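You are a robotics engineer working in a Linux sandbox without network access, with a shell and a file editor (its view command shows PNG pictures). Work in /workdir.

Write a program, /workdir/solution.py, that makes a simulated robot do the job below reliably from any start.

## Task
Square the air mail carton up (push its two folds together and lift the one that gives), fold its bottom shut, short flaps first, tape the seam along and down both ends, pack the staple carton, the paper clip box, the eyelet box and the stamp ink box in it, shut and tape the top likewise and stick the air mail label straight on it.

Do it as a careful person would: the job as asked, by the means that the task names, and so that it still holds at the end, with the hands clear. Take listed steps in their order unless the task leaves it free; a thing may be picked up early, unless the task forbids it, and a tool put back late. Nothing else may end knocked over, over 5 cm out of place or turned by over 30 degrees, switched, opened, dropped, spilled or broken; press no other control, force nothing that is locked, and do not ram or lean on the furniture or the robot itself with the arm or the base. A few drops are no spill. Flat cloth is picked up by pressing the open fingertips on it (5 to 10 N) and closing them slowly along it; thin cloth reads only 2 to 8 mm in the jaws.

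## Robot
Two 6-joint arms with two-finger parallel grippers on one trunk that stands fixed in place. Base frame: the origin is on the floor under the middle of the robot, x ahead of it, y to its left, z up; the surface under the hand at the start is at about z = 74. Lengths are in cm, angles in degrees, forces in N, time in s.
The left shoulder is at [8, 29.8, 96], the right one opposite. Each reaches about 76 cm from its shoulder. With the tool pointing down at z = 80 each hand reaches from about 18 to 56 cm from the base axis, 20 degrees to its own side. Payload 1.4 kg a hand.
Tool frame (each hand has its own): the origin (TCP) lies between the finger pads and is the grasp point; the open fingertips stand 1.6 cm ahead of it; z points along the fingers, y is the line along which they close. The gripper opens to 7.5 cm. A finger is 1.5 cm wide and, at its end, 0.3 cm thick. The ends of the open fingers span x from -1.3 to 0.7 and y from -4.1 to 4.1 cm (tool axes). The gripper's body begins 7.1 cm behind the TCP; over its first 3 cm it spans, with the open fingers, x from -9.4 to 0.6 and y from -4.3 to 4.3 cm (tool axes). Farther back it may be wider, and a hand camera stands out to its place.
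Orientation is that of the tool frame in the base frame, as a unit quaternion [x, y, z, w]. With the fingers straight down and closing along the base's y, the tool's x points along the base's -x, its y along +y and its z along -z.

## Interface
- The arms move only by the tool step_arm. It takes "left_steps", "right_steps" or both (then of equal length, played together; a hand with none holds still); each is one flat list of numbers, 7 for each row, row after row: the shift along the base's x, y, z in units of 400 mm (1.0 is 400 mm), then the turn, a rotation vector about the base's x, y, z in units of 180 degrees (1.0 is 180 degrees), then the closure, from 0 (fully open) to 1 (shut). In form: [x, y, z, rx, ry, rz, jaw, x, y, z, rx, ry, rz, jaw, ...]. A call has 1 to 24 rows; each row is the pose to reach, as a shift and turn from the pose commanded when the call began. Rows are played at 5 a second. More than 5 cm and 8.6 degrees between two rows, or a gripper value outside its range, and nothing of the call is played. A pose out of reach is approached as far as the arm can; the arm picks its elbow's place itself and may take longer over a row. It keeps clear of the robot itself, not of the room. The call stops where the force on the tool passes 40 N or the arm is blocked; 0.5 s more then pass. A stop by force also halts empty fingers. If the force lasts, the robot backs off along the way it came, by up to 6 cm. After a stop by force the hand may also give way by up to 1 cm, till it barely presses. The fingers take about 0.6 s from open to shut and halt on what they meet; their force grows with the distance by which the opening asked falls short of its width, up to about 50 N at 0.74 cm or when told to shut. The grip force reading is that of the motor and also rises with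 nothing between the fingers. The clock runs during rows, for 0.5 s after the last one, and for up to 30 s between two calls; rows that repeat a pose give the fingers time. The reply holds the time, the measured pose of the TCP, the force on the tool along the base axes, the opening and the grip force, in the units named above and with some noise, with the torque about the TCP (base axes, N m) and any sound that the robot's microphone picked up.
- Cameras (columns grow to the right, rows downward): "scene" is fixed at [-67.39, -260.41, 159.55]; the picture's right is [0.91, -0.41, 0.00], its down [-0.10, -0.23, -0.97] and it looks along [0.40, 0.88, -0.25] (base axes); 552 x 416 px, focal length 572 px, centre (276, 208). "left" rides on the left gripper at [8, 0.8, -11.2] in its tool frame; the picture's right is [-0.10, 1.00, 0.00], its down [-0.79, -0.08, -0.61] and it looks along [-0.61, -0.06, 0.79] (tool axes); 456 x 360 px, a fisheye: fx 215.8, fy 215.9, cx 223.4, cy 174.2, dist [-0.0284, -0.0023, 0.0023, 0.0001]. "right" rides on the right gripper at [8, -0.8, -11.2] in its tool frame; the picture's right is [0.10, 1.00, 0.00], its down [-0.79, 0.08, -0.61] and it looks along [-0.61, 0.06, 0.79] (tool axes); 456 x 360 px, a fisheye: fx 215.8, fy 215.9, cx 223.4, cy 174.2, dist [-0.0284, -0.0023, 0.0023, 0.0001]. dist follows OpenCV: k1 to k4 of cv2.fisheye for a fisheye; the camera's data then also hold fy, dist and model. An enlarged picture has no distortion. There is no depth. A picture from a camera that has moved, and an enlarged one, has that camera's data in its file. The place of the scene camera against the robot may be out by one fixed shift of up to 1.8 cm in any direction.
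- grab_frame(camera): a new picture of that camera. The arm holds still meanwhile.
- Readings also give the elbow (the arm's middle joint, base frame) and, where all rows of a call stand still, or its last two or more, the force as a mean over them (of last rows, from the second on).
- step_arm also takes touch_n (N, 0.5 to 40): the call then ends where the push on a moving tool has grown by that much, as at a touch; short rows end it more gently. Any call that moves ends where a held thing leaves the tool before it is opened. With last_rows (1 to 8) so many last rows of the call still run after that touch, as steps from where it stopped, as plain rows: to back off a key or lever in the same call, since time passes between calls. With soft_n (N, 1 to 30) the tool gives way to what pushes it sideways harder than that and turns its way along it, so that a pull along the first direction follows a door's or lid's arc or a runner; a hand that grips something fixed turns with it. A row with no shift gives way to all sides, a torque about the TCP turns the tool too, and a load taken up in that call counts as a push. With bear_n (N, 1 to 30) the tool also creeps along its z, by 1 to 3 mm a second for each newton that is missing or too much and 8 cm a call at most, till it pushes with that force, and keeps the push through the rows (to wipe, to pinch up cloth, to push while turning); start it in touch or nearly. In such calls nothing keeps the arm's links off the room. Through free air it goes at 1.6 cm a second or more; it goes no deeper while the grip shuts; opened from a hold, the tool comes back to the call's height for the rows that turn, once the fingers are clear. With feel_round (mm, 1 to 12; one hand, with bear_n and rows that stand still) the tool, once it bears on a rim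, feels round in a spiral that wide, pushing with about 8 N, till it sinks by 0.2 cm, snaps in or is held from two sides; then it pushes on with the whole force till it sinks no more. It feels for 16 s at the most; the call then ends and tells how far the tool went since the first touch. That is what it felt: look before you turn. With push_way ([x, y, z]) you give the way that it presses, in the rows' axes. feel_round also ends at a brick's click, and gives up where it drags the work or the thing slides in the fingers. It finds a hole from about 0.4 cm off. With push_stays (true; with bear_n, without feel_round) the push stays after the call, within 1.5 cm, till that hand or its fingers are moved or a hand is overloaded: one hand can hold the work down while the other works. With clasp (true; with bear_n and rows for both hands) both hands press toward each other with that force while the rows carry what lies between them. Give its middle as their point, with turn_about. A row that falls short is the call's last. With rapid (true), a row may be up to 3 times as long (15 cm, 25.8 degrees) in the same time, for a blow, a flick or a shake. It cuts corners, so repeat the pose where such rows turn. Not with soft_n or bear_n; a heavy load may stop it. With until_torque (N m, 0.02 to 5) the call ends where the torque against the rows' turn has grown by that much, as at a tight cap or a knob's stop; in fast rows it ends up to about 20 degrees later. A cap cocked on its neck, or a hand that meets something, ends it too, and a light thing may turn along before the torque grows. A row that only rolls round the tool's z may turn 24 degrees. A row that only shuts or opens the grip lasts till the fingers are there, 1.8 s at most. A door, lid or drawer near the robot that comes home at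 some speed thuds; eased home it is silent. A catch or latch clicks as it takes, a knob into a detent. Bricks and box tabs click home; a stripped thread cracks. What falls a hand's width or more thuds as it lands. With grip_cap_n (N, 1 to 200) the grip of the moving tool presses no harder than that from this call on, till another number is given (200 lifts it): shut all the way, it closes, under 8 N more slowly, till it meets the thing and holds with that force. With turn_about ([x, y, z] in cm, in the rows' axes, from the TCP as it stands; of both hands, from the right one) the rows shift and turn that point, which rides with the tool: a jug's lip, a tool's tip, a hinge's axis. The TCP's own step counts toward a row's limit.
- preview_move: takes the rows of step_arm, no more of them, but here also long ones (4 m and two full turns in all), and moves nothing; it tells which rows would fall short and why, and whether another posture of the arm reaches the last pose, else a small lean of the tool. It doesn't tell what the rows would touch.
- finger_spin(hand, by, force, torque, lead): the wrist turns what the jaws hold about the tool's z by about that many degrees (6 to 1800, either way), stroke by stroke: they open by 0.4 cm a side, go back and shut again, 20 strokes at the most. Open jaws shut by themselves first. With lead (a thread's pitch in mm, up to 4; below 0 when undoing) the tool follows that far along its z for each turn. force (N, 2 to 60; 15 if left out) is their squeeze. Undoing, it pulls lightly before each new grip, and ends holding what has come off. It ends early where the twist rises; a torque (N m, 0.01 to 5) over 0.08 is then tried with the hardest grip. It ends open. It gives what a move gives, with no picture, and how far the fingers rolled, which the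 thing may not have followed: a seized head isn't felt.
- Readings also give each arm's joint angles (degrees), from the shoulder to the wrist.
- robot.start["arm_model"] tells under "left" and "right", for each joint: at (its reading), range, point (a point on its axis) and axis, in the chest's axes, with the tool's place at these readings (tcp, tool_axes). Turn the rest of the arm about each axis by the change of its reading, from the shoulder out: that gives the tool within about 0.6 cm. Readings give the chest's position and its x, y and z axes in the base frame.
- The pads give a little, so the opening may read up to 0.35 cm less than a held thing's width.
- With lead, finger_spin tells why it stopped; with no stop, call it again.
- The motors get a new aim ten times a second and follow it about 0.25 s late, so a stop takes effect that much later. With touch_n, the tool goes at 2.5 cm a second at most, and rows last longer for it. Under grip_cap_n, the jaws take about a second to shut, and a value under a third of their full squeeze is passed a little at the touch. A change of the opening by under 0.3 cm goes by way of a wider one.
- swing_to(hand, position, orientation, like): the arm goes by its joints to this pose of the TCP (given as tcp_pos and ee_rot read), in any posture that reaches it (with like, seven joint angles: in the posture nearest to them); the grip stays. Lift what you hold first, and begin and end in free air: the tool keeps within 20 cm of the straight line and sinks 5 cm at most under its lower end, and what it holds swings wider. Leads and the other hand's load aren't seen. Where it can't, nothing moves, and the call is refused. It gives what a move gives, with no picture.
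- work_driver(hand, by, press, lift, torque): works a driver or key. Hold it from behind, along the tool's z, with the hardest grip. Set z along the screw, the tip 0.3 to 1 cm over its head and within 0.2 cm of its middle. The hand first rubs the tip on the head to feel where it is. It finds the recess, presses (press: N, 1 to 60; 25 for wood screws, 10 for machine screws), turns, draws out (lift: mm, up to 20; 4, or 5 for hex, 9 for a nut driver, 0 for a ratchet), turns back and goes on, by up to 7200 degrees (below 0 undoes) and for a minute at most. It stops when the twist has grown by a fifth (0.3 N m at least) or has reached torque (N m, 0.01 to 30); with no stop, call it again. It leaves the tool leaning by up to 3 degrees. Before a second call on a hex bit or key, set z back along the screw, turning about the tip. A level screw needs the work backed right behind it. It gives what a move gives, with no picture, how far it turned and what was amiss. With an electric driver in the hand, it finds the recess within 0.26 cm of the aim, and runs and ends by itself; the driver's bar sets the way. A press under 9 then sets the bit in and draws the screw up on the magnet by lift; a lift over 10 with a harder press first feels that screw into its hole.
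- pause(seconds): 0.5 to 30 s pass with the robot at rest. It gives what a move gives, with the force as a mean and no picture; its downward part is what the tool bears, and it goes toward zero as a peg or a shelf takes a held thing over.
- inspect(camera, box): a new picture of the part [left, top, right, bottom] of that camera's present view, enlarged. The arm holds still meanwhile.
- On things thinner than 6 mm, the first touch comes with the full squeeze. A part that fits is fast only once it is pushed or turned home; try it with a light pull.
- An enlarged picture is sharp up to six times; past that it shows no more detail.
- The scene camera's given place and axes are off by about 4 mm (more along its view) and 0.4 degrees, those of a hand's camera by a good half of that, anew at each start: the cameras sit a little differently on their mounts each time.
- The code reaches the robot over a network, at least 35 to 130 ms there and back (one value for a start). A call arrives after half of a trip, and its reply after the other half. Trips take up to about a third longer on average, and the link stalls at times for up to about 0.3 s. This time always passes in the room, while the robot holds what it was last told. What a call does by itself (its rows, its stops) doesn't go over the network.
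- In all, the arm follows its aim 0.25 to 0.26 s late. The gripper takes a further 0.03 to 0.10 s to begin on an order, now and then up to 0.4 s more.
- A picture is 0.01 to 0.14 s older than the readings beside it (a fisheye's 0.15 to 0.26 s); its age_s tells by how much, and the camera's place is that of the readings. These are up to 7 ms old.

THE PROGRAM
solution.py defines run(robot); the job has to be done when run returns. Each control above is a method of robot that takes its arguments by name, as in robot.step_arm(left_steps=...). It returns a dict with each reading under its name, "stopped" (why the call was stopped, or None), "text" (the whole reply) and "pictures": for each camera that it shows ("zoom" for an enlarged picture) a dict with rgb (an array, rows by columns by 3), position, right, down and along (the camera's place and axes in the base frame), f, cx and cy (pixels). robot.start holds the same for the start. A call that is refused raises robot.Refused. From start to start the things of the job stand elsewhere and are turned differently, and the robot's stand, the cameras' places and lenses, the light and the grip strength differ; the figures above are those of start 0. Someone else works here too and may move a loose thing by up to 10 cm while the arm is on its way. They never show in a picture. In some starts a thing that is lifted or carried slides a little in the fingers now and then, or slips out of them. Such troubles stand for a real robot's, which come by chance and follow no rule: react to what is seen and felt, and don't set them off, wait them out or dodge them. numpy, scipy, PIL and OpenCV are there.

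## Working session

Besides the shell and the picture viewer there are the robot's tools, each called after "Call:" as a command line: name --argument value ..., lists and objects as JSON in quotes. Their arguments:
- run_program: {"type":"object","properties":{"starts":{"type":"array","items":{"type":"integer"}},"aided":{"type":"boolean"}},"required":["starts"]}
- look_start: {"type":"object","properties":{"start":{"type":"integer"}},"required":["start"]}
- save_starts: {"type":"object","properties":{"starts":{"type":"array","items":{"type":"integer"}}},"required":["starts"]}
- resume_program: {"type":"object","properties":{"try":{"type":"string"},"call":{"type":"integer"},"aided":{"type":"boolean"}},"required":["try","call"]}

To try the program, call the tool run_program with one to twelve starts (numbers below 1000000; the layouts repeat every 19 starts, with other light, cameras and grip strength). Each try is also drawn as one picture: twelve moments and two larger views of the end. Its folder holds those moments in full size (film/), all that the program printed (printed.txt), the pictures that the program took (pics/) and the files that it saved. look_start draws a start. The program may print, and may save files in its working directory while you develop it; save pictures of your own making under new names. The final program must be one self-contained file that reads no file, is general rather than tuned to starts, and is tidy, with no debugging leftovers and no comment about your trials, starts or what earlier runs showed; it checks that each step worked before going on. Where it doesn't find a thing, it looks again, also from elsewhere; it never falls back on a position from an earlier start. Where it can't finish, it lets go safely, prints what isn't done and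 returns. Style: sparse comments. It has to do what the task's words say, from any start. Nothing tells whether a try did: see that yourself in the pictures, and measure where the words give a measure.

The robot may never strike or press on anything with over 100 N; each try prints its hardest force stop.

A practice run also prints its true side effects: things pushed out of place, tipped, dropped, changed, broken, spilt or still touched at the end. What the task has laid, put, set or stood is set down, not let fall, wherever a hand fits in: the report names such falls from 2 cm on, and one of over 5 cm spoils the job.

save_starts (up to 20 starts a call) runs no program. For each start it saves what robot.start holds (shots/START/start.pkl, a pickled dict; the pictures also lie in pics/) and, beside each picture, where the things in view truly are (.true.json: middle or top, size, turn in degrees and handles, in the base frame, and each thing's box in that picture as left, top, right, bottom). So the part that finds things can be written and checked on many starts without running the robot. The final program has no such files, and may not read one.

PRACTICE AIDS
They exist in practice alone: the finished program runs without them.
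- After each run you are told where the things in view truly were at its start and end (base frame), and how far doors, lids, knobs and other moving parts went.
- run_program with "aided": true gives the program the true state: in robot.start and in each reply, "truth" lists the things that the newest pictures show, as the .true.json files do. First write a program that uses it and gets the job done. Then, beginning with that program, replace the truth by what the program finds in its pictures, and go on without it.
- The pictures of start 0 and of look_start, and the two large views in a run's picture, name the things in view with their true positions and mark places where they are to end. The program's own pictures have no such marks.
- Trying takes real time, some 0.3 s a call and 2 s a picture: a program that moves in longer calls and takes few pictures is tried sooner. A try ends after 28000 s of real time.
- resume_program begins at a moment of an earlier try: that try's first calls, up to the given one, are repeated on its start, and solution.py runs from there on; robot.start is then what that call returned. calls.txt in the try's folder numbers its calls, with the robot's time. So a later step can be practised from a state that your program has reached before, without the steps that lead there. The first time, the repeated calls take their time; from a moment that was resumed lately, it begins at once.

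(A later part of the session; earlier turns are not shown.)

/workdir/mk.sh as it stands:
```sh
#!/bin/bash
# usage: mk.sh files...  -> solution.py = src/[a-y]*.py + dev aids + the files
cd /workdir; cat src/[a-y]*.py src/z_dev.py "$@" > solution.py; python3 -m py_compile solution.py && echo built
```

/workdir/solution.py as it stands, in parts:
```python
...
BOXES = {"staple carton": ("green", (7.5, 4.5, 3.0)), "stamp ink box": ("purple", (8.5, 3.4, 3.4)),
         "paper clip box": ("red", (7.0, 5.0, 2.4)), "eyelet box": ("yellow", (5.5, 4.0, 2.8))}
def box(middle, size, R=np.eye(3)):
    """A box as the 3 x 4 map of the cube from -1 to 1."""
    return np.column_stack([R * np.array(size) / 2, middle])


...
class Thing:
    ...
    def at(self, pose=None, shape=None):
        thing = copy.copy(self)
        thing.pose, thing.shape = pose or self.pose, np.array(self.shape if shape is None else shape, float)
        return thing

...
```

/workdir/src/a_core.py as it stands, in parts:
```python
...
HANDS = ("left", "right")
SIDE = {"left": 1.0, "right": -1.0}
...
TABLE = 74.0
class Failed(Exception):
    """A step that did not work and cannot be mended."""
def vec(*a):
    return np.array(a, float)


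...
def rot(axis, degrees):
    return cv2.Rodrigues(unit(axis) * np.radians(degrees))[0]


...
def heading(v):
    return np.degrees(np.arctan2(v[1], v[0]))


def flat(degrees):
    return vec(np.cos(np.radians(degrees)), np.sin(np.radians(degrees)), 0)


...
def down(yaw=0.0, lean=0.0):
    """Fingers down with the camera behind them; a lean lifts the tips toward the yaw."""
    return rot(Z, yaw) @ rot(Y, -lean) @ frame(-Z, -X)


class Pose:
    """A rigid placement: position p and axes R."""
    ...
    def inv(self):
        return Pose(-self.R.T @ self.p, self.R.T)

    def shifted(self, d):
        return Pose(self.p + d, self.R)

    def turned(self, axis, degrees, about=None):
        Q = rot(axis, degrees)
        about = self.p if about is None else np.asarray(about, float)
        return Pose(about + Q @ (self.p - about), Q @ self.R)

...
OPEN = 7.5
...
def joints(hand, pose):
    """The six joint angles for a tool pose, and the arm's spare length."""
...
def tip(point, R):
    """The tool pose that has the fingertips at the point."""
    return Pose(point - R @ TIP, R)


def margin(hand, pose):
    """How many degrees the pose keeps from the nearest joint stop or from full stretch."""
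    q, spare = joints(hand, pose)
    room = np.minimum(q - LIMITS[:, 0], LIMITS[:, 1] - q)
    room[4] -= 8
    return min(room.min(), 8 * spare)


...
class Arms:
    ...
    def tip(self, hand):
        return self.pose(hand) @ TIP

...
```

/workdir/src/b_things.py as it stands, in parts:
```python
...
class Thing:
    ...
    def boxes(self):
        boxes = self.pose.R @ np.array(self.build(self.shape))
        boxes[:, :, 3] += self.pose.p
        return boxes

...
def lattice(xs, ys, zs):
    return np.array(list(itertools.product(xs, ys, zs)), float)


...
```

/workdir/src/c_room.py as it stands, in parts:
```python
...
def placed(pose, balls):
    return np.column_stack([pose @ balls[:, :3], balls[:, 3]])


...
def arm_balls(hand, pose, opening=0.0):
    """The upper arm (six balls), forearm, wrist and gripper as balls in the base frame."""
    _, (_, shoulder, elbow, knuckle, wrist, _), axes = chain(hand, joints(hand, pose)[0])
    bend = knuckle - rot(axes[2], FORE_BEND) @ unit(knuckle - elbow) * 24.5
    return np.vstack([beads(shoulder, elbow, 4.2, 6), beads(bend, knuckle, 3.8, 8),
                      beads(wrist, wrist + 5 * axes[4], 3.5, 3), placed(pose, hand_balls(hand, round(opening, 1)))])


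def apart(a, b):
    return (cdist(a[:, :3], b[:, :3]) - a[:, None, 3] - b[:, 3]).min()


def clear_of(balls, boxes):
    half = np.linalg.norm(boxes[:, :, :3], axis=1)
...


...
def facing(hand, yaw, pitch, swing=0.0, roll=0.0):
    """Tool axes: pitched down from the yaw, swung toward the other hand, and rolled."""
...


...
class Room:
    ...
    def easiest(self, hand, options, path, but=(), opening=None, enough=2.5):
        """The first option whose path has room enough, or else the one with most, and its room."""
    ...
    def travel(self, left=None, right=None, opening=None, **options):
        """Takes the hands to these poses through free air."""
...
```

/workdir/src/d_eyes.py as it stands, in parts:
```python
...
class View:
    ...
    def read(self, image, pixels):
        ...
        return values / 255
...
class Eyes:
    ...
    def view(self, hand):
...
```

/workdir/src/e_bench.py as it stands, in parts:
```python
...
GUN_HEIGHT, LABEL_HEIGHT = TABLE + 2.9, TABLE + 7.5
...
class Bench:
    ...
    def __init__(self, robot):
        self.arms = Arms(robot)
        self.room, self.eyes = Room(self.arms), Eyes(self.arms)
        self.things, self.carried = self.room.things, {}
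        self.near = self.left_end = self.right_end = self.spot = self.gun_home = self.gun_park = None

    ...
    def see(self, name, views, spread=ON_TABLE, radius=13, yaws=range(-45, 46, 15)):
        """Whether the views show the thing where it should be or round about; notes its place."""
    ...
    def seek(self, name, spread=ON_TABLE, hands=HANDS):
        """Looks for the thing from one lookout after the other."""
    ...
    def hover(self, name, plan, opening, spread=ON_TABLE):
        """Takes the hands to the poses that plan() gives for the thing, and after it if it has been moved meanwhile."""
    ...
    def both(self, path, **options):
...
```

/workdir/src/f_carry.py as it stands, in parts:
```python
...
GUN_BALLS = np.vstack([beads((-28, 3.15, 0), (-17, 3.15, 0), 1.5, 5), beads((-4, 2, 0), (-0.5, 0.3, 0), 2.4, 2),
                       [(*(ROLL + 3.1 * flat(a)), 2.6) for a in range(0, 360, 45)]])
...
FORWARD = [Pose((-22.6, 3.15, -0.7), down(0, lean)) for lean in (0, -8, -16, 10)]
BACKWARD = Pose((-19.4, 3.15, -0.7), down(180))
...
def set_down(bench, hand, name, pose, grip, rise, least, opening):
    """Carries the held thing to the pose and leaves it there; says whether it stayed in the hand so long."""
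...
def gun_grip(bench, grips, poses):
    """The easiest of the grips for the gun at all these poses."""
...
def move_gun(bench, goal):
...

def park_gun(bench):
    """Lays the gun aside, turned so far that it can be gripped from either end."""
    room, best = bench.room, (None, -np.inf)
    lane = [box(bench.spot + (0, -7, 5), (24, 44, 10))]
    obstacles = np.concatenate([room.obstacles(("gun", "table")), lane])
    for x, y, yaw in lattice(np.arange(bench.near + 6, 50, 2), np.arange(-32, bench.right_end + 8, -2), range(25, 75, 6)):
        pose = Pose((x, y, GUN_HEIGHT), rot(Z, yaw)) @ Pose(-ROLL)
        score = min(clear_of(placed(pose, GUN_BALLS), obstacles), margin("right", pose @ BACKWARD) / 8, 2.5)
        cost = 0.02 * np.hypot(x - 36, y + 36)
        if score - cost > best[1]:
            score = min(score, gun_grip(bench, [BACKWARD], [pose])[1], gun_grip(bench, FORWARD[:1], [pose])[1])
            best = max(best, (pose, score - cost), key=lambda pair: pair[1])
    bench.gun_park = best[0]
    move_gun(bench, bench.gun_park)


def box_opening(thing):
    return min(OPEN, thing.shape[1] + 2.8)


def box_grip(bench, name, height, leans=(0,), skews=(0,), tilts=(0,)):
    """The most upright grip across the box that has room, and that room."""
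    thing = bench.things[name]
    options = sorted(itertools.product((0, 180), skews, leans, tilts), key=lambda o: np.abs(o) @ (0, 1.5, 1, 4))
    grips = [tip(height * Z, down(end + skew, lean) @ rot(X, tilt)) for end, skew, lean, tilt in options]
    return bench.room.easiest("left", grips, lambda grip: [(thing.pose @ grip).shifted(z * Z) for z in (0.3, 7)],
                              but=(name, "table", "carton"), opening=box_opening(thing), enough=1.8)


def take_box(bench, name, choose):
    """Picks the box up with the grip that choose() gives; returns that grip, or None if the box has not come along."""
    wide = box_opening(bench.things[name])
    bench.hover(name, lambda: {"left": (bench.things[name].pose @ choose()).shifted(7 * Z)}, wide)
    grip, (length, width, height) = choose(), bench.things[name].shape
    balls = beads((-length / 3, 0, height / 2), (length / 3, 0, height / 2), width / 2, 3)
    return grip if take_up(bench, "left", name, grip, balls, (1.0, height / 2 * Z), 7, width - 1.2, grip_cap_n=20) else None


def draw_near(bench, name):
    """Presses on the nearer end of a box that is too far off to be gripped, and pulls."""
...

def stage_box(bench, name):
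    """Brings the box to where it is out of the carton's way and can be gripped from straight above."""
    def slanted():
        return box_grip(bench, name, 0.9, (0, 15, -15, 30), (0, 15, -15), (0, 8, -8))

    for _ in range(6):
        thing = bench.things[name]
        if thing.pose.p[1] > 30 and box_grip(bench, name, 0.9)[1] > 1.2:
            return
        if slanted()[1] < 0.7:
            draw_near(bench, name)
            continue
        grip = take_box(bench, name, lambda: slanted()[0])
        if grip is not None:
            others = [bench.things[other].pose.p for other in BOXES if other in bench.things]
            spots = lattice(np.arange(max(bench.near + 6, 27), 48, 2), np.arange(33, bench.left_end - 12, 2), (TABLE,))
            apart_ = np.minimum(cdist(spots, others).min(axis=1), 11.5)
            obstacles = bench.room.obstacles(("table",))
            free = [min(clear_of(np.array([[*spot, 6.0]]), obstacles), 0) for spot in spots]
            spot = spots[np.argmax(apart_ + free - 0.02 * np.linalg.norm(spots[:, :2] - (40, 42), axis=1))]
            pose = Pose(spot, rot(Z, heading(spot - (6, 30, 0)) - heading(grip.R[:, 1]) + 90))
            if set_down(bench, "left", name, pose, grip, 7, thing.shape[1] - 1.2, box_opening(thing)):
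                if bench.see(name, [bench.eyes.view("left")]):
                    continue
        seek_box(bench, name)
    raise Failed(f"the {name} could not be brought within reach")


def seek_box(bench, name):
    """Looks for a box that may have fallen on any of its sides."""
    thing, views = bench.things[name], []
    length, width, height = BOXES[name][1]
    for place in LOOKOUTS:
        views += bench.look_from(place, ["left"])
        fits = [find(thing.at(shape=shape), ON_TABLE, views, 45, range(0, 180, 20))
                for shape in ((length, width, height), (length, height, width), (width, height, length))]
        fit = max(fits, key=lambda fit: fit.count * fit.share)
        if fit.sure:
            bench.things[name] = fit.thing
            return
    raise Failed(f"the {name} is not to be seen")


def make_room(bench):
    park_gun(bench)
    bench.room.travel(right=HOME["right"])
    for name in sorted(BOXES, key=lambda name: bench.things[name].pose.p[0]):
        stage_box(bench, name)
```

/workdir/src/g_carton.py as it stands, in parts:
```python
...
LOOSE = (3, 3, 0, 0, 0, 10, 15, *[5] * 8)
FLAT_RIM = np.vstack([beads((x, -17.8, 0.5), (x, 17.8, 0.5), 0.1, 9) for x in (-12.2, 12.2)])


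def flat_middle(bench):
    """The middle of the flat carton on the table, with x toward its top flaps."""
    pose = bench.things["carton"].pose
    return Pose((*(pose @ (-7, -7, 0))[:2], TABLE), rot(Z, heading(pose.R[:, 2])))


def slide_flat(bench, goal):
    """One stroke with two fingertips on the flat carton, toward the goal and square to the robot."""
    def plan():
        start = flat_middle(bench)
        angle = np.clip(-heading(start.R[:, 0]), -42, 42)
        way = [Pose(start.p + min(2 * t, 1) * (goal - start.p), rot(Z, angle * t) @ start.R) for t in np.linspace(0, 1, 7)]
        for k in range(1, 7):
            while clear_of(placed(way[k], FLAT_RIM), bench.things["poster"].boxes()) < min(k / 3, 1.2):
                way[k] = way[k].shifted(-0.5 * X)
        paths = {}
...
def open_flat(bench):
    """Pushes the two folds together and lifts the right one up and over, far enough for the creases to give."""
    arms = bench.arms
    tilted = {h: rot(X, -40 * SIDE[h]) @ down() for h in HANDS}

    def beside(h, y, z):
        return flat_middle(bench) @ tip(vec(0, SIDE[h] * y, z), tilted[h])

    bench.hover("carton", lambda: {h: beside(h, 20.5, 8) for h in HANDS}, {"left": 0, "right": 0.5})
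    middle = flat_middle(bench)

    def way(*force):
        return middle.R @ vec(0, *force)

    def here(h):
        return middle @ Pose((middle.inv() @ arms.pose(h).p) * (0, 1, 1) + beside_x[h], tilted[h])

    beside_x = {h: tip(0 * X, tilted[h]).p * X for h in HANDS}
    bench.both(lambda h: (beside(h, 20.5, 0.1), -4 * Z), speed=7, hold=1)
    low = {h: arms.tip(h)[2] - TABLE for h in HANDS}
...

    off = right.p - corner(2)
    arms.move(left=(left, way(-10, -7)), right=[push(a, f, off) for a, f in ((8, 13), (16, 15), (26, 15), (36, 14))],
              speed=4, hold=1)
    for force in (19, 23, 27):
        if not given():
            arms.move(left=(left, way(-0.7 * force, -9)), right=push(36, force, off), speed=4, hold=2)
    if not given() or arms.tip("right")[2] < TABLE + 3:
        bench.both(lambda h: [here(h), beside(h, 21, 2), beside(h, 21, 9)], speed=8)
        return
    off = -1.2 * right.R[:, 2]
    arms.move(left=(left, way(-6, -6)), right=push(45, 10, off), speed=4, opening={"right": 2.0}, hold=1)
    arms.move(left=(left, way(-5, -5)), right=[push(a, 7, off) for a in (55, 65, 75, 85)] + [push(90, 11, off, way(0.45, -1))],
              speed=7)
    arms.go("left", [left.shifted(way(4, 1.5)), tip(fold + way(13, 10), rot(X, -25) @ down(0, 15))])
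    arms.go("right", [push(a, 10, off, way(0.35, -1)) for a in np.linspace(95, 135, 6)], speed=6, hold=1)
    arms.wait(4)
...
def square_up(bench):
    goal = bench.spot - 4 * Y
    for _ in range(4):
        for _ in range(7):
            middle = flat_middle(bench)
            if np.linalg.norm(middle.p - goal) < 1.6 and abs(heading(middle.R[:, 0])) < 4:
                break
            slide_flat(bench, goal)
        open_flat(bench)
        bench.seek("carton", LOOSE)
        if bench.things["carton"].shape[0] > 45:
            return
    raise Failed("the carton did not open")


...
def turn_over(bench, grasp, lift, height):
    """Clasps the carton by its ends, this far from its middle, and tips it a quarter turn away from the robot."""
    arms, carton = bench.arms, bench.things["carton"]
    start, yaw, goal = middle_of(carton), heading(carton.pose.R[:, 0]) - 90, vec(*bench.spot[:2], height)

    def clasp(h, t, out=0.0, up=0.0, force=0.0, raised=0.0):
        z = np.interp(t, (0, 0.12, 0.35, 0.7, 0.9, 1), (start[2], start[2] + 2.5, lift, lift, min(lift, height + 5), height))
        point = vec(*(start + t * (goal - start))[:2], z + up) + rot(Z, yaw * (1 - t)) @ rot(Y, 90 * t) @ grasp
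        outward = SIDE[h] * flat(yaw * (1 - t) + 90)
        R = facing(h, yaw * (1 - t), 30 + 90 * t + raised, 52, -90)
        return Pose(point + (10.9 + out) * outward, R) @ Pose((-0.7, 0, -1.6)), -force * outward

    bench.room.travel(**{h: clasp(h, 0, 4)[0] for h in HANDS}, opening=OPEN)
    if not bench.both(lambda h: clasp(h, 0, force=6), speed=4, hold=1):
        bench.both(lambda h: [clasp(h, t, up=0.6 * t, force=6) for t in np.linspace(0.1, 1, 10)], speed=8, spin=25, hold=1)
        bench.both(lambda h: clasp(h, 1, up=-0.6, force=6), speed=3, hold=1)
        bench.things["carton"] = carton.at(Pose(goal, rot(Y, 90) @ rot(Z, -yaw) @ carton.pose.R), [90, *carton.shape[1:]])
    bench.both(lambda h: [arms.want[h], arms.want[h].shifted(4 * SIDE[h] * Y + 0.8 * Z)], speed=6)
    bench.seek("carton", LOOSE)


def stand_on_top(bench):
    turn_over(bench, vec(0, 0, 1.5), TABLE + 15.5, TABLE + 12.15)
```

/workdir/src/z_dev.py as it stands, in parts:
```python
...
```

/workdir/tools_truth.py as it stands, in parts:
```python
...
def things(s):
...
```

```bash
    parts = [{n: v for n, v in vars(o).items() if n not in skip} for o in (b, b.arms, b.room, b.eyes)]
    pickle.dump(pack((parts, b.arms.robot.n, b.arms.robot.truth, SCENE[0], b.arms.robot.t)), open("cp_%d.pkl" % k, "wb"))
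    log("CHECKPOINT", k, "call", b.arms.robot.n, "t=%.0f cpu=%.0f" % (b.arms.robot.t, time.process_time()))


def restore(spy, path):
    parts, spy.n, truth, SCENE[0], _ = unpack(pickle.load(open(path, "rb")))
    b = Bench.__new__(Bench); b.arms = Arms(spy); b.room = Room(b.arms); b.eyes = Eyes.__new__(Eyes); b.eyes.arms = b.arms
    for o, part in zip((b, b.arms, b.room, b.eyes), parts): vars(o).update(part)
    b.things = b.room.things; spy.truth = {**truth, **spy.truth}
    return b


def dev_run(robot, last=99, resume=None):
    """resume: {start: (run folder, step)}"""
    spy, first = Spy(robot), 0
    if robot.start["time_s"] > 1:
        folder, first = resume[START]
        b = restore(spy, "/workdir/runs/%s/cp_%d.pkl" % (folder, first))
    else:
        b = Bench(spy); SCENE[0] = robot.start["pictures"]["scene"]
    BENCH[0] = b
    try:
        for k, (words, step) in list(enumerate(STEPS))[first:last + 1]:
            log("==== %d %s" % (k, words))
            step(b)
            if k == 0:
                log("near", b.near, "ends", b.left_end, b.right_end, "spot", b.spot)
                for n in b.things: report(b, n)
            checkpoint(b, k + 1)
        log("FINISHED")
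    except Exception as e:
        log("FAILED", repr(e) if isinstance(e, Failed) else traceback.format_exc())
EOF
cat > dev/dry.py <<'EOF'
"""Geometry dry run: perfect arms, vision stubbed. Prints the tightest spots of each step.  dry.py last layouts..."""
import os,sys
os.makedirs('/tmp/dry_start%d'%os.getpid(),exist_ok=True); os.chdir('/tmp/dry_start%d'%os.getpid())
exec(open('/workdir/dev/sv.py').read()); exec(compile(open('/workdir/src/z_dev.py').read(),'z_dev','exec'))
from scipy.spatial.transform import Rotation as Ro
class Fake:
    class Refused(Exception): pass
    def __init__(s,start): s.start=start; s.s=dict(start,text='',stopped=None); s.n=0; s.t=0
    def step_arm(s,**k):
        for h in HANDS:
            if h+'_steps' in k:
                r=np.array(k[h+'_steps']).reshape(-1,7); n=len(r); assert n<=24
                s.s[h+'_gripper_width']=7.5*(1-r[-1,6]) or HELD[h]
        s.t+=n/5+.6; s.n+=1
        return dict(s.s)
    def pause(s,seconds): s.t+=seconds; s.n+=1; return dict(s.s)
HELD={'left':4.0,'right':2.0}
worst={}
def dry_move(self,left=None,right=None,**k):
    who=caller().split(':')[0] if not os.environ.get('LINES') else caller()
    trav=sys._getframe(1).f_code.co_name=='travel'
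    start=dict(self.want); why=_move(self,left,right,**k); b=BENCH[0]
    paths={h:[w[0] if isinstance(w,tuple) else w for w in (p if isinstance(p,list) else [p])] for h,p in zip(HANDS,(left,right)) if p is not None}
    if trav: paths={h:p[-1:] for h,p in paths.items()}
    obs={**b.room.fixed,**{n:t.boxes() for n,t in b.things.items() if n!='carton'},'robot':FIXTURES}
    def note(what,v,lim):
        if v<lim: worst[who,what]=min(worst.get((who,what),99),v)
    for i in range(max(map(len,paths.values()))):
        now={h:paths[h][min(i,len(paths[h])-1)] if h in paths else self.want[h] for h in HANDS}
        balls={h:b.room.balls(h,now[h]) for h in HANDS}
        note('arms',apart(*balls.values()),1.5)
        for h in paths:
            note(h[0]+'-margin',margin(h,now[h]),float(os.environ.get('M',10)))
            for n,o in obs.items():
                if who.split(':')[0] in ('take_up','let_go','draw_near','set_down','open_flat','slide_flat') and (n=='table' or n in b.things and np.linalg.norm(b.things[n].pose@((-21,3,0) if n=='gun' else (0,0,0))-now[h].p)<6 or who.startswith('draw') and n in BOXES): continue
                note(h[0]+'-'+n.split()[0],clear_of(balls[h][6:],np.array(o)),1.5)
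    return why
Arms.move=dry_move
Arms.pose=lambda s,h: s.want[h] if hasattr(s,'want') else s.flaws[h].true(s.read(h))
Bench.see=lambda s,*a,**k: True
def view(s,h): s.arms.robot.t+=.1; s.arms.robot.n+=1; s.arms.robot.pics=getattr(s.arms.robot,'pics',0)+1
Eyes.view=view
if os.path.exists('/workdir/dev/dry_patch.py'): exec(open('/workdir/dev/dry_patch.py').read())
for k in map(int,sys.argv[2:]):
    A,E,V,d,F=load2(k); bot=Fake(d['start']); b=BENCH[0]=Bench(bot); worst.clear(); t0=time.process_time()
    for n,(p,s) in F.items(): b.things[n]=(FLAT_CARTON if n=='carton' else KINDS[n]).at(p)
    b.map_table(V[:8]); b.arms.want=dict(HOME); msg=''
    try:
        for words,step in STEPS[1:int(sys.argv[1])+1]: step(b)
    except Failed as e: msg='FAILED %s: %s @%s'%(words,e,[f.name for f in traceback.extract_tb(e.__traceback__)][2:])
    print(k,'near %d spot %.0f'%(b.near,b.spot[0]),'park',fmt((b.gun_park@ROLL)[:2],0),round(heading(b.gun_park.R[:,0])),'t=%.0f n=%d pics=%d cpu=%.0f'%(bot.t,bot.n,bot.pics,time.process_time()-t0),msg)
    by={}
    for (who,what),v in worst.items(): by.setdefault(who,[]).append('%s %.1f'%(what,v))
    if by: print('    '+'; '.join(w+': '+', '.join(v) for w,v in by.items()),flush=True)
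EOF
cat > dev/dry_patch.py <<'EOF'
_open=open_flat
def open_flat(bench):
    tip_=Arms.tip; n=[0]
    def fake(s,h):
        p=s.want[h]@TIP
        return p
    Arms.tip=fake
    try: _open(bench)
    finally: Arms.tip=tip_
EOF
rm dev/dry_patch.py
cat > dry.sh <<'EOF'
#!/bin/bash
cd /workdir; export OMP_NUM_THREADS=1 OPENBLAS_NUM_THREADS=1
python3 dev/dry.py $1 $(seq 0 9) > /tmp/a.txt 2>&1 & python3 dev/dry.py $1 $(seq 10 18) > /tmp/b.txt 2>&1; wait; cat /tmp/a.txt /tmp/b.txt
EOF
chmod +x dry.sh; mkdir -p dev/sv; cp /tmp/sv*.pkl dev/sv/; sed -i "s#/tmp/sv%d.pkl#/workdir/dev/sv/sv%d.pkl#" dev/sv.py; time ./dry.sh 3
```

```text
0 near 20 spot 42 park (36 -36) 49 t=113 n=71 pics=16 cpu=2 
    open_flat: r-gun -0.6; turn_over: l-table 1.3, l-staple 1.5, r-table 1.3, l-margin 5.0
1 near 18 spot 42 park (34 -52) 25 t=116 n=71 pics=16 cpu=2 
    take_up: r-robot 1.4; set_down: l-margin -1.0; open_flat: r-feeder 1.2; turn_over: l-table 1.3, r-table 1.3, l-margin 5.0
2 near 25 spot 42 park (35 -36) 49 t=117 n=109 pics=18 cpu=2 FAILED make room: the stamp ink box could not be brought within reach @['stage_box']
    take_box: l-margin 6.7; take_up: l-margin 6.7
3 near 25 spot 42 park (35 -36) 49 t=143 n=91 pics=22 cpu=3 
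    open_flat: r-gun -0.5; turn_over: l-table 1.3, r-table 1.3, l-margin 5.0
4 near 20 spot 42 park (34 -36) 49 t=97 n=59 pics=14 cpu=2 
    open_flat: r-feeder -1.6, r-label -0.5, r-gun -0.4; turn_over: l-table 1.3, r-table 1.3, l-margin 5.0
5 near 16 spot 42 park (36 -36) 49 t=92 n=86 pics=14 cpu=2 FAILED make room: the eyelet box could not be brought within reach @['stage_box']
    set_down: l-margin 8.6
6 near 15 spot 36 park (35 -36) 49 t=110 n=71 pics=16 cpu=3 
    open_flat: r-gun -1.4; turn_over: l-table 1.3, r-margin 1.2, r-table 1.3, l-margin 4.7
7 near 15 spot 42 park (35 -36) 49 t=127 n=83 pics=18 cpu=3 
    set_down: l-robot -0.1; let_go: l-robot -0.1; open_flat: r-gun -0.5; turn_over: l-table 1.3, r-table 1.3, l-margin 5.0
8 near 20 spot 42 park (36 -36) 49 t=117 n=71 pics=16 cpu=2 
    open_flat: r-gun -0.6; turn_over: l-table 1.3, r-table 1.3, l-margin 5.0
9 near 30 spot 43 park (36 -36) 49 t=143 n=90 pics=20 cpu=2 
    open_flat: r-gun -0.5; turn_over: l-table 1.3, r-table 1.3, l-margin 3.1, r-margin 9.7
10 near 30 spot 43 park (36 -36) 49 t=111 n=98 pics=16 cpu=2 FAILED make room: the stamp ink box could not be brought within reach @['stage_box']
    set_down: l-margin -8.2; let_go: l-margin 6.9
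11 near 17 spot 42 park (31 -40) 43 t=144 n=85 pics=18 cpu=3 
    take_up: r-robot 1.4; turn_over: l-table 1.3, r-table 1.3, l-margin 5.0
12 near 20 spot 42 park (34 -36) 49 t=116 n=71 pics=16 cpu=2 
    open_flat: r-feeder 1.3, r-gun -0.4; turn_over: l-table 1.3, r-table 1.3, l-margin 5.0
13 near 17 spot 42 park (35 -36) 49 t=113 n=71 pics=16 cpu=3 
    open_flat: r-gun -0.5; turn_over: l-table 1.3, r-table 1.3, l-margin 5.0
14 near 25 spot 42 park (35 -36) 49 t=144 n=94 pics=26 cpu=3 
    open_flat: r-gun -0.5; turn_over: l-table 1.3, l-staple 1.1, r-table 1.3, l-margin 5.0
15 near 16 spot 42 park (28 -38) 55 t=110 n=71 pics=16 cpu=3 
    turn_over: l-table 1.3, r-table 1.3, l-margin 5.0
16 near 25 spot 42 park (35 -36) 49 t=143 n=90 pics=20 cpu=2 
    open_flat: r-gun -0.5; turn_over: l-table 1.3, r-table 1.3, l-margin 5.0
17 near 20 spot 42 park (36 -36) 49 t=164 n=112 pics=28 cpu=3 
    set_down: l-robot -1.2; let_go: l-robot -1.2; open_flat: r-gun -0.6; turn_over: l-table 1.3, r-table 1.3, l-margin 5.0
18 near 25 spot 42 park (35 -36) 49 t=145 n=95 pics=20 cpu=3 
    take_up: r-label 1.3; open_flat: r-gun -0.5; turn_over: l-table 1.3, r-table 1.3, l-margin 5.0
real	0m26.212s
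user	0m51.168s
sys	0m0.326s
```

```bash
cd /workdir; cat > /tmp/t.py <<'EOF'
exec(open('/workdir/dev/sv.py').read())
T=np.array([box((50,0,72),(200,200,4))])
def cl(h,p,pitch,out,swing=52,roll=-90): return Pose(vec(*p)+(10.9+out)*SIDE[h]*Y,facing(h,0,pitch,swing,roll))@Pose((-.7,0,-1.6))
for y in (2,5,8,11):
  for pitch,z,out in ((30,83.9,4),(30,83.9,0),(75,92,0),(120,86,0),(120,86,4)):
    for h in HANDS[:1]:
        P=cl(h,(42,y,z),pitch,out); B=arm_balls(h,P,7.5)[6:]; i=np.argmin(B[:,2]-B[:,3])
        print(y,pitch,out,h,joints(h,P)[0].round(),round(joints(h,P)[1],1),round(margin(h,P)),round(margin('right',cl('right',(42,y,z),pitch,out))),i,B[i].round(1))
EOF
python3 /tmp/t.py
```

```text
2 30 4 left [  8.  39. 142. -54.  31. -82.] 29.1 21 25 65 [41.  28.1 78.3  1.6]
2 30 0 left [  1.  40. 144. -63.  37. -89.] 29.7 25 19 65 [41.  24.1 78.3  1.6]
2 75 0 left [  1.  21. 117.  27.  38. -89.] 19.6 28 19 65 [37.3 24.1 88.7  1.6]
2 120 0 left [  1.  51.  87.  73.  38. -89.] 10.2 15 20 46 [45.7 24.1 81.6  1.6]
2 120 4 left [  6.  53.  84.  80.  41. -82.] 9.3 8 15 46 [45.7 28.1 81.6  1.6]
5 30 4 left [ 14.  38. 140. -44.  27. -74.] 28.1 17 20 65 [41.  31.1 78.3  1.6]
5 30 0 left [  7.  39. 143. -57.  32. -84.] 29.3 22 17 65 [41.  27.1 78.3  1.6]
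5 75 0 left [  6.  23. 114.  35.  37. -81.] 18.7 27 12 65 [37.3 27.1 88.7  1.6]
5 120 0 left [  5.  52.  85.  78.  41. -83.] 9.6 10 13 46 [45.7 27.1 81.6  1.6]
5 120 4 left [ 11.  55.  81.  84.  44. -77.] 8.5 4 21 46 [45.7 31.1 81.6  1.6]
8 30 4 left [ 19.  38. 136. -32.  23. -65.] 26.5 13 18 65 [41.  34.1 78.3  1.6]
8 30 0 left [ 12.  38. 141. -48.  28. -77.] 28.5 18 16 65 [41.  30.1 78.3  1.6]
8 75 0 left [ 11.  25. 111.  43.  36. -73.] 17.4 26 6 65 [37.3 30.1 88.7  1.6]
8 120 0 left [  9.  54.  82.  83.  43. -78.] 8.8 5 6 46 [45.7 30.1 81.6  1.6]
8 120 4 left [ 15.  57.  77.  89.  47. -72.] 7.6 -1 16 46 [45.7 34.1 81.6  1.6]
11 30 4 left [ 24.  38. 130. -16.  20. -54.] 24.4 10 16 65 [41.  37.1 78.3  1.6]
11 30 0 left [ 18.  38. 137. -36.  24. -68.] 27.1 14 15 65 [41.  33.1 78.3  1.6]
11 75 0 left [ 15.  28. 107.  51.  37. -65.] 16.0 27 1 65 [37.3 33.1 88.7  1.6]
11 120 0 left [ 13.  56.  78.  88.  46. -74.] 7.9 0 -1 46 [45.7 33.1 81.6  1.6]
11 120 4 left [ 19.  60.  72.  94.  50. -69.] 6.5 -6 8 46 [45.7 37.1 81.6  1.6]
```

```bash
cd /workdir; python3 - <<'EOF'
p='/workdir/src/f_carry.py'; s=open(p).read()
a=s.index('def park_gun'); b=s.index('def box_opening')
s=s[:a]+'''def park_gun(bench):
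    """Lays the gun aside, turned so far that it can be gripped from either end."""
    best, lane = (None, -np.inf), work_room(bench, "right")
    obstacles = bench.room.obstacles(("gun", "table"))
    places = lattice(np.arange(bench.near + 6, 50, 2), np.arange(-30, bench.right_end + 8, -2), range(25, 75, 6))
    costs = 0.02 * np.linalg.norm(places[:, :2] - (36, -38), axis=1)
    for (x, y, yaw), cost in zip(places[np.argsort(costs)], np.sort(costs)):
        pose = Pose((x, y, GUN_HEIGHT), rot(Z, yaw)) @ Pose(-ROLL)
        balls = placed(pose, GUN_BALLS)
        score = min(clear_of(balls, obstacles), apart(balls, lane) + 0.5, margin("right", pose @ BACKWARD) / 8, 2.5)
        if score - cost > best[1]:
            score = min(score, gun_grip(bench, [BACKWARD], [pose])[1], gun_grip(bench, FORWARD[:1], [pose])[1])
            best = max(best, (pose, score - cost), key=lambda pair: pair[1])
    bench.gun_park = best[0]
    move_gun(bench, bench.gun_park)


'''+s[b:]
a=s.index('def box_grip('); b=s.index('def take_box')
s=s[:a]+'''def box_grip(bench, name, thing, height, leans=(0,), skews=(0,), tilts=(0,)):
    """The most upright grip across the box that has room, and that room."""
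    options = sorted(itertools.product((0, 180), skews, leans, tilts), key=lambda o: np.abs(o) @ (0, 1.5, 1, 4))
    grips = [tip(height * Z, down(end + skew, lean) @ rot(X, tilt)) for end, skew, lean, tilt in options]
    return box_ease(bench, name, thing, grips)


def box_ease(bench, name, thing, grips):
    return bench.room.easiest("left", grips, lambda grip: [(thing.pose @ grip).shifted(z * Z) for z in (0.3, 7)],
                              but=(name, "table", "carton"), opening=box_opening(thing), enough=1.8)


'''+s[b:]
a=s.index('def stage_box'); b=s.index('def seek_box')
s=s[:a]+'''def readiness(bench, name, thing):
    """Over 1 where the box is out of the carton's way and can be gripped from straight above."""
    return min(thing.pose.p[1] - 27, clear_of(work_room(bench, "left"), thing.boxes()), box_grip(bench, name, thing, 0.9)[1])


def free_spot(bench, name, grip):
    thing, best = bench.carried[name], (None, -np.inf)
    others = [bench.things[other].pose.p for other in BOXES if other in bench.things]
    spots = lattice(np.arange(max(bench.near + 5, 27), 50, 2), np.arange(31, bench.left_end - 6, 2), (TABLE,))
    costs = 0.3 * np.maximum(11 - cdist(spots, others).min(axis=1), 0) + 0.01 * np.linalg.norm(spots - (46, 34, TABLE), axis=1)
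    for spot, cost in zip(spots[np.argsort(costs)], np.sort(costs)):
        if 1.8 - cost > best[1]:
            there = thing.at(Pose(spot, rot(Z, heading(spot - (6, 30, 0)) - heading(grip.R[:, 1]) + 90)))
            score = min(readiness(bench, name, there), box_ease(bench, name, there, [grip])[1], 1.8)
            best = max(best, (there.pose, score - cost), key=lambda pair: pair[1])
    return best[0]


def stage_box(bench, name):
    def slanted():
        return box_grip(bench, name, bench.things[name], 0.9, (0, 15, -15, 30), (0, 15, -15), (0, 8, -8))

    for _ in range(6):
        thing = bench.things[name]
        if readiness(bench, name, thing) > 1:
            return
        if slanted()[1] < 1:
            draw_near(bench, name)
            continue
        grip = take_box(bench, name, lambda: slanted()[0])
        if (grip is None
                or not set_down(bench, "left", name, free_spot(bench, name, grip), grip, 7, thing.shape[1] - 1.2, box_opening(thing))
                or not bench.see(name, [bench.eyes.view("left")])):
            seek_box(bench, name)
    raise Failed(f"the {name} could not be brought within reach")


'''+s[b:]
s=s.replace('''def make_room(bench):
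    park_gun(bench)''','''def make_room(bench):
    feeder = np.concatenate([bench.room.fixed["feeder"], bench.things["label"].boxes()])
    for y in np.arange(-2, 4.1, 0.5):
        bench.flat_spot = vec(bench.spot[0], y, TABLE)
        if clear_of(arm_balls("right", beside_fold("right", Pose(bench.flat_spot), FOLD_GAP, 0)), feeder) > 1:
            break
    park_gun(bench)''')
open(p,'w').write(s)

p='/workdir/src/e_bench.py'; s=open(p).read()
s=s.replace("self.spot = self.gun_home = self.gun_park = None","self.spot = self.flat_spot = self.gun_home = self.gun_park = None")
open(p,'w').write(s)

p='/workdir/src/g_carton.py'; s=open(p).read()
s=s.replace('''def flat_middle(bench):''','''FOLD_GAP = 19.8
TILTED = {h: rot(X, -40 * SIDE[h]) @ down() for h in HANDS}


def beside_fold(hand, middle, y, z):
    return middle @ tip(vec(0, SIDE[hand] * y, z), TILTED[hand])


def clasping(hand, middle, yaw, pitch, out=0.0):
    """The open fingertips on the carton's end wall."""
    return Pose(middle + SIDE[hand] * (10.9 + out) * flat(yaw + 90), facing(hand, yaw, pitch, 52, -90)) @ Pose((-0.7, 0, -1.6))


def work_room(bench, hand):
    """The hand, as balls, wherever it goes low and far out while it opens and turns the carton."""
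    return np.vstack([arm_balls(hand, pose, opening)[14:] for pose, opening in (
        (beside_fold(hand, Pose(bench.flat_spot), FOLD_GAP, 0), 0), (clasping(hand, bench.flat_spot + (0, 6, 9.9), 0, 30, 1.5), OPEN),
        (clasping(hand, bench.spot + 9.9 * Z, 0, 30, 1.5), OPEN), (clasping(hand, bench.spot + (2.5, 0, 8.8), 0, 120, 1.5), OPEN))])


def flat_middle(bench):''').replace('''for x in (-12.2, 12.2)])


FOLD_GAP''','''for x in (-12.2, 12.2)])
FOLD_GAP''')
s=s.replace('''    tilted = {h: rot(X, -40 * SIDE[h]) @ down() for h in HANDS}

    def beside(h, y, z):
        return flat_middle(bench) @ tip(vec(0, SIDE[h] * y, z), tilted[h])

    bench.hover("carton", lambda: {h: beside(h, 20.5, 8) for h in HANDS}, {"left": 0, "right": 0.5})
    middle = flat_middle(bench)
''','''    bench.hover("carton", lambda: {h: beside_fold(h, flat_middle(bench), FOLD_GAP, 8) for h in HANDS}, {"left": 0, "right": 0.5})
    middle = flat_middle(bench)

    def beside(h, y, z):
        return beside_fold(h, middle, y, z)
''')
s=s.replace('''        return middle @ Pose((middle.inv() @ arms.pose(h).p) * (0, 1, 1) + beside_x[h], tilted[h])

    beside_x = {h: tip(0 * X, tilted[h]).p * X for h in HANDS}
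    bench.both(lambda h: (beside(h, 20.5, 0.1)''','''        return middle @ Pose((middle.inv() @ arms.pose(h).p) * (0, 1, 1) - 0.2 * X, TILTED[h])

    bench.both(lambda h: (beside(h, FOLD_GAP, 0.1)''').replace("beside(h, 21, 2), beside(h, 21, 9)","beside(h, FOLD_GAP, 2), beside(h, FOLD_GAP, 9)")
s=s.replace('''    goal = bench.spot - 4 * Y
''','').replace("middle.p - goal) < 1.6","middle.p - bench.flat_spot) < 1.3").replace("slide_flat(bench, goal)\n        open","slide_flat(bench, bench.flat_spot)\n        open")
s=s.replace('''    def clasp(h, t, out=0.0, up=0.0, force=0.0, raised=0.0):''','''    def clasp(h, t, out=0.0, up=0.0, force=0.0):''')
s=s.replace('''        point = vec(*(start + t * (goal - start))[:2], z + up) + rot(Z, yaw * (1 - t)) @ rot(Y, 90 * t) @ grasp
        outward = SIDE[h] * flat(yaw * (1 - t) + 90)
        R = facing(h, yaw * (1 - t), 30 + 90 * t + raised, 52, -90)
        return Pose(point + (10.9 + out) * outward, R) @ Pose((-0.7, 0, -1.6)), -force * outward

    bench.room.travel(**{h: clasp(h, 0, 4)[0] for h in HANDS}, opening=OPEN)''','''        done = np.interp(t, (0.05, 0.6), (0, 1))
        left_over = yaw * (1 - done)
        point = vec(*(start + done * (goal - start))[:2], z + up) + rot(Z, left_over) @ rot(Y, 90 * t) @ grasp
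        return clasping(h, point, left_over, 30 + 90 * t, out), -force * SIDE[h] * flat(left_over + 90)

    bench.room.travel(**{h: clasp(h, 0, 3.5 + 0.12 * abs(90 - carton.shape[0]), 3)[0] for h in HANDS}, opening=OPEN)''')
s=s.replace("if not bench.both(lambda h: clasp(h, 0, force=6), speed=4, hold=1):","if not bench.both(lambda h: [clasp(h, 0, 1.5), clasp(h, 0, force=6)], speed=4, hold=1):")
s=s.replace("arms.want[h].shifted(4 * SIDE[h] * Y + 0.8 * Z)], speed=6)","arms.want[h].shifted((0, 1.5 * SIDE[h], 0.6)),\n                          arms.want[h].shifted((0, 3 * SIDE[h], 4))], speed=6)")
s=s.replace("vec(0, 0, 1.5), TABLE + 15.5","vec(0, 0, 2.5), TABLE + 15.5")
open(p,'w').write(s)
EOF
./dry.sh 3
```

```text
0 near 20 spot 42 park (36 -40) 43 t=114 n=71 pics=16 cpu=2 
    turn_over: l-margin -0.1, r-margin 6.5
1 near 18 spot 42 park (34 -52) 25 t=101 n=59 pics=14 cpu=2 
    take_up: r-robot 1.4; turn_over: l-margin -0.1, r-margin 6.5
2 near 25 spot 42 park (31 -52) 25 t=129 n=78 pics=18 cpu=2 
    turn_over: l-margin -0.1, r-margin 6.5
3 near 25 spot 42 park (37 -40) 49 t=141 n=91 pics=22 cpu=3 
    turn_over: l-margin -0.1, r-margin 6.5
4 near 20 spot 42 park (34 -38) 61 t=98 n=59 pics=14 cpu=2 
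    open_flat: r-feeder 1.1; turn_over: l-margin -0.1, r-margin 6.5
5 near 16 spot 42 park (36 -38) 43 t=109 n=68 pics=18 cpu=2 
    open_flat: l-staple 1.2, r-label 1.1; turn_over: l-margin -0.1, r-margin 6.5
6 near 15 spot 36 park (35 -40) 43 t=107 n=71 pics=16 cpu=2 
    turn_over: r-margin 4.0, l-margin 7.5
7 near 15 spot 42 park (35 -40) 43 t=128 n=83 pics=18 cpu=2 
    turn_over: l-margin -0.1, r-margin 6.5
8 near 20 spot 42 park (36 -40) 43 t=114 n=71 pics=16 cpu=2 
    turn_over: l-margin -0.1, r-margin 6.5
9 near 30 spot 43 park (36 -40) 43 t=144 n=90 pics=20 cpu=2 
    turn_over: l-margin -2.2, r-margin 4.4
10 near 30 spot 43 park (36 -40) 49 t=146 n=90 pics=20 cpu=2 
    turn_over: l-margin -2.2, r-margin 4.4
11 near 17 spot 42 park (31 -40) 43 t=135 n=83 pics=18 cpu=3 
    take_up: r-robot 1.4; turn_over: l-margin -0.1, r-margin 6.5
12 near 20 spot 42 park (34 -40) 49 t=117 n=71 pics=16 cpu=2 
    turn_over: l-margin -0.1, r-margin 6.5
13 near 17 spot 42 park (37 -40) 49 t=115 n=71 pics=16 cpu=2 
    turn_over: l-margin -0.1, r-margin 6.5
14 near 25 spot 42 park (37 -40) 49 t=145 n=94 pics=26 cpu=3 
    turn_over: l-margin -0.1, r-margin 6.5
15 near 16 spot 42 park (28 -40) 55 t=108 n=71 pics=16 cpu=2 
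    turn_over: l-margin -0.1, r-margin 6.5
16 near 25 spot 42 park (37 -40) 49 t=142 n=90 pics=20 cpu=3 
    turn_over: l-margin -0.1, r-margin 6.5
17 near 20 spot 42 park (36 -40) 49 t=166 n=113 pics=28 cpu=3 
    turn_over: l-margin -0.1, r-margin 6.5
18 near 25 spot 42 park (37 -40) 49 t=149 n=95 pics=20 cpu=3 
    take_up: r-label 1.3; turn_over: l-margin -0.1, r-margin 6.5
```

```bash
cd /workdir; python3 - <<'EOF'
p='/workdir/src/g_carton.py'; s=open(p).read()
s=s.replace("bench.flat_spot + (0, 6, 9.9), 0, 30, 1.5)","bench.flat_spot + (0, 6, 9.9), 0, 26, 1.5)").replace("bench.spot + 9.9 * Z, 0, 30, 1.5)","bench.spot + 9.9 * Z, 0, 26, 1.5)").replace("(2.5, 0, 8.8), 0, 120, 1.5)","(2.5, 0, 8.8), 0, 116, 1.5)")
s=s.replace("left_over, 30 + 90 * t, out)","left_over, 26 + 90 * t, out)")
a=s.index("    if not bench.both(lambda h: [clasp(h, 0, 1.5)"); b=s.index('    bench.seek("carton", LOOSE)\n\n\ndef stand')
s=s[:a]+'''    if not bench.both(lambda h: [clasp(h, 0, 1.5), clasp(h, 0, force=6)], speed=4, hold=1):
        bench.both(lambda h: [clasp(h, t, up=0.6 * t, force=6) for t in np.linspace(0.1, 1, 10)], speed=8, spin=25, hold=1)
        bench.both(lambda h: clasp(h, 1, up=-0.6, force=6), speed=3, hold=1)
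        bench.things["carton"] = carton.at(Pose(goal, rot(Y, 90) @ rot(Z, -yaw) @ carton.pose.R), [90, *carton.shape[1:]])

    def off(h):
        pose = arms.want[h]
        return [pose, pose.shifted((0, 1.5 * SIDE[h], 0.6)), pose.shifted((0, 3.5 * SIDE[h], 4)).turned(Y, -0.25 * joints(h, pose)[0][3])]

    bench.both(off, speed=6)
'''+s[b:]
open(p,'w').write(s)
EOF
./dry.sh 3 | grep -v '^[0-9]' | sort | uniq -c
cat > dev/r1.py <<'EOF'
def run(robot): dev_run(robot)
EOF
./mk.sh dev/r1.py
```

```text
      1     open_flat: l-staple 1.2, r-label 1.1
      1     open_flat: r-feeder 1.1
      1     take_up: r-label 1.3
      2     take_up: r-robot 1.4
      1     turn_over: l-margin -0.2, r-margin -3.2
      1     turn_over: l-margin 8.3
built
```

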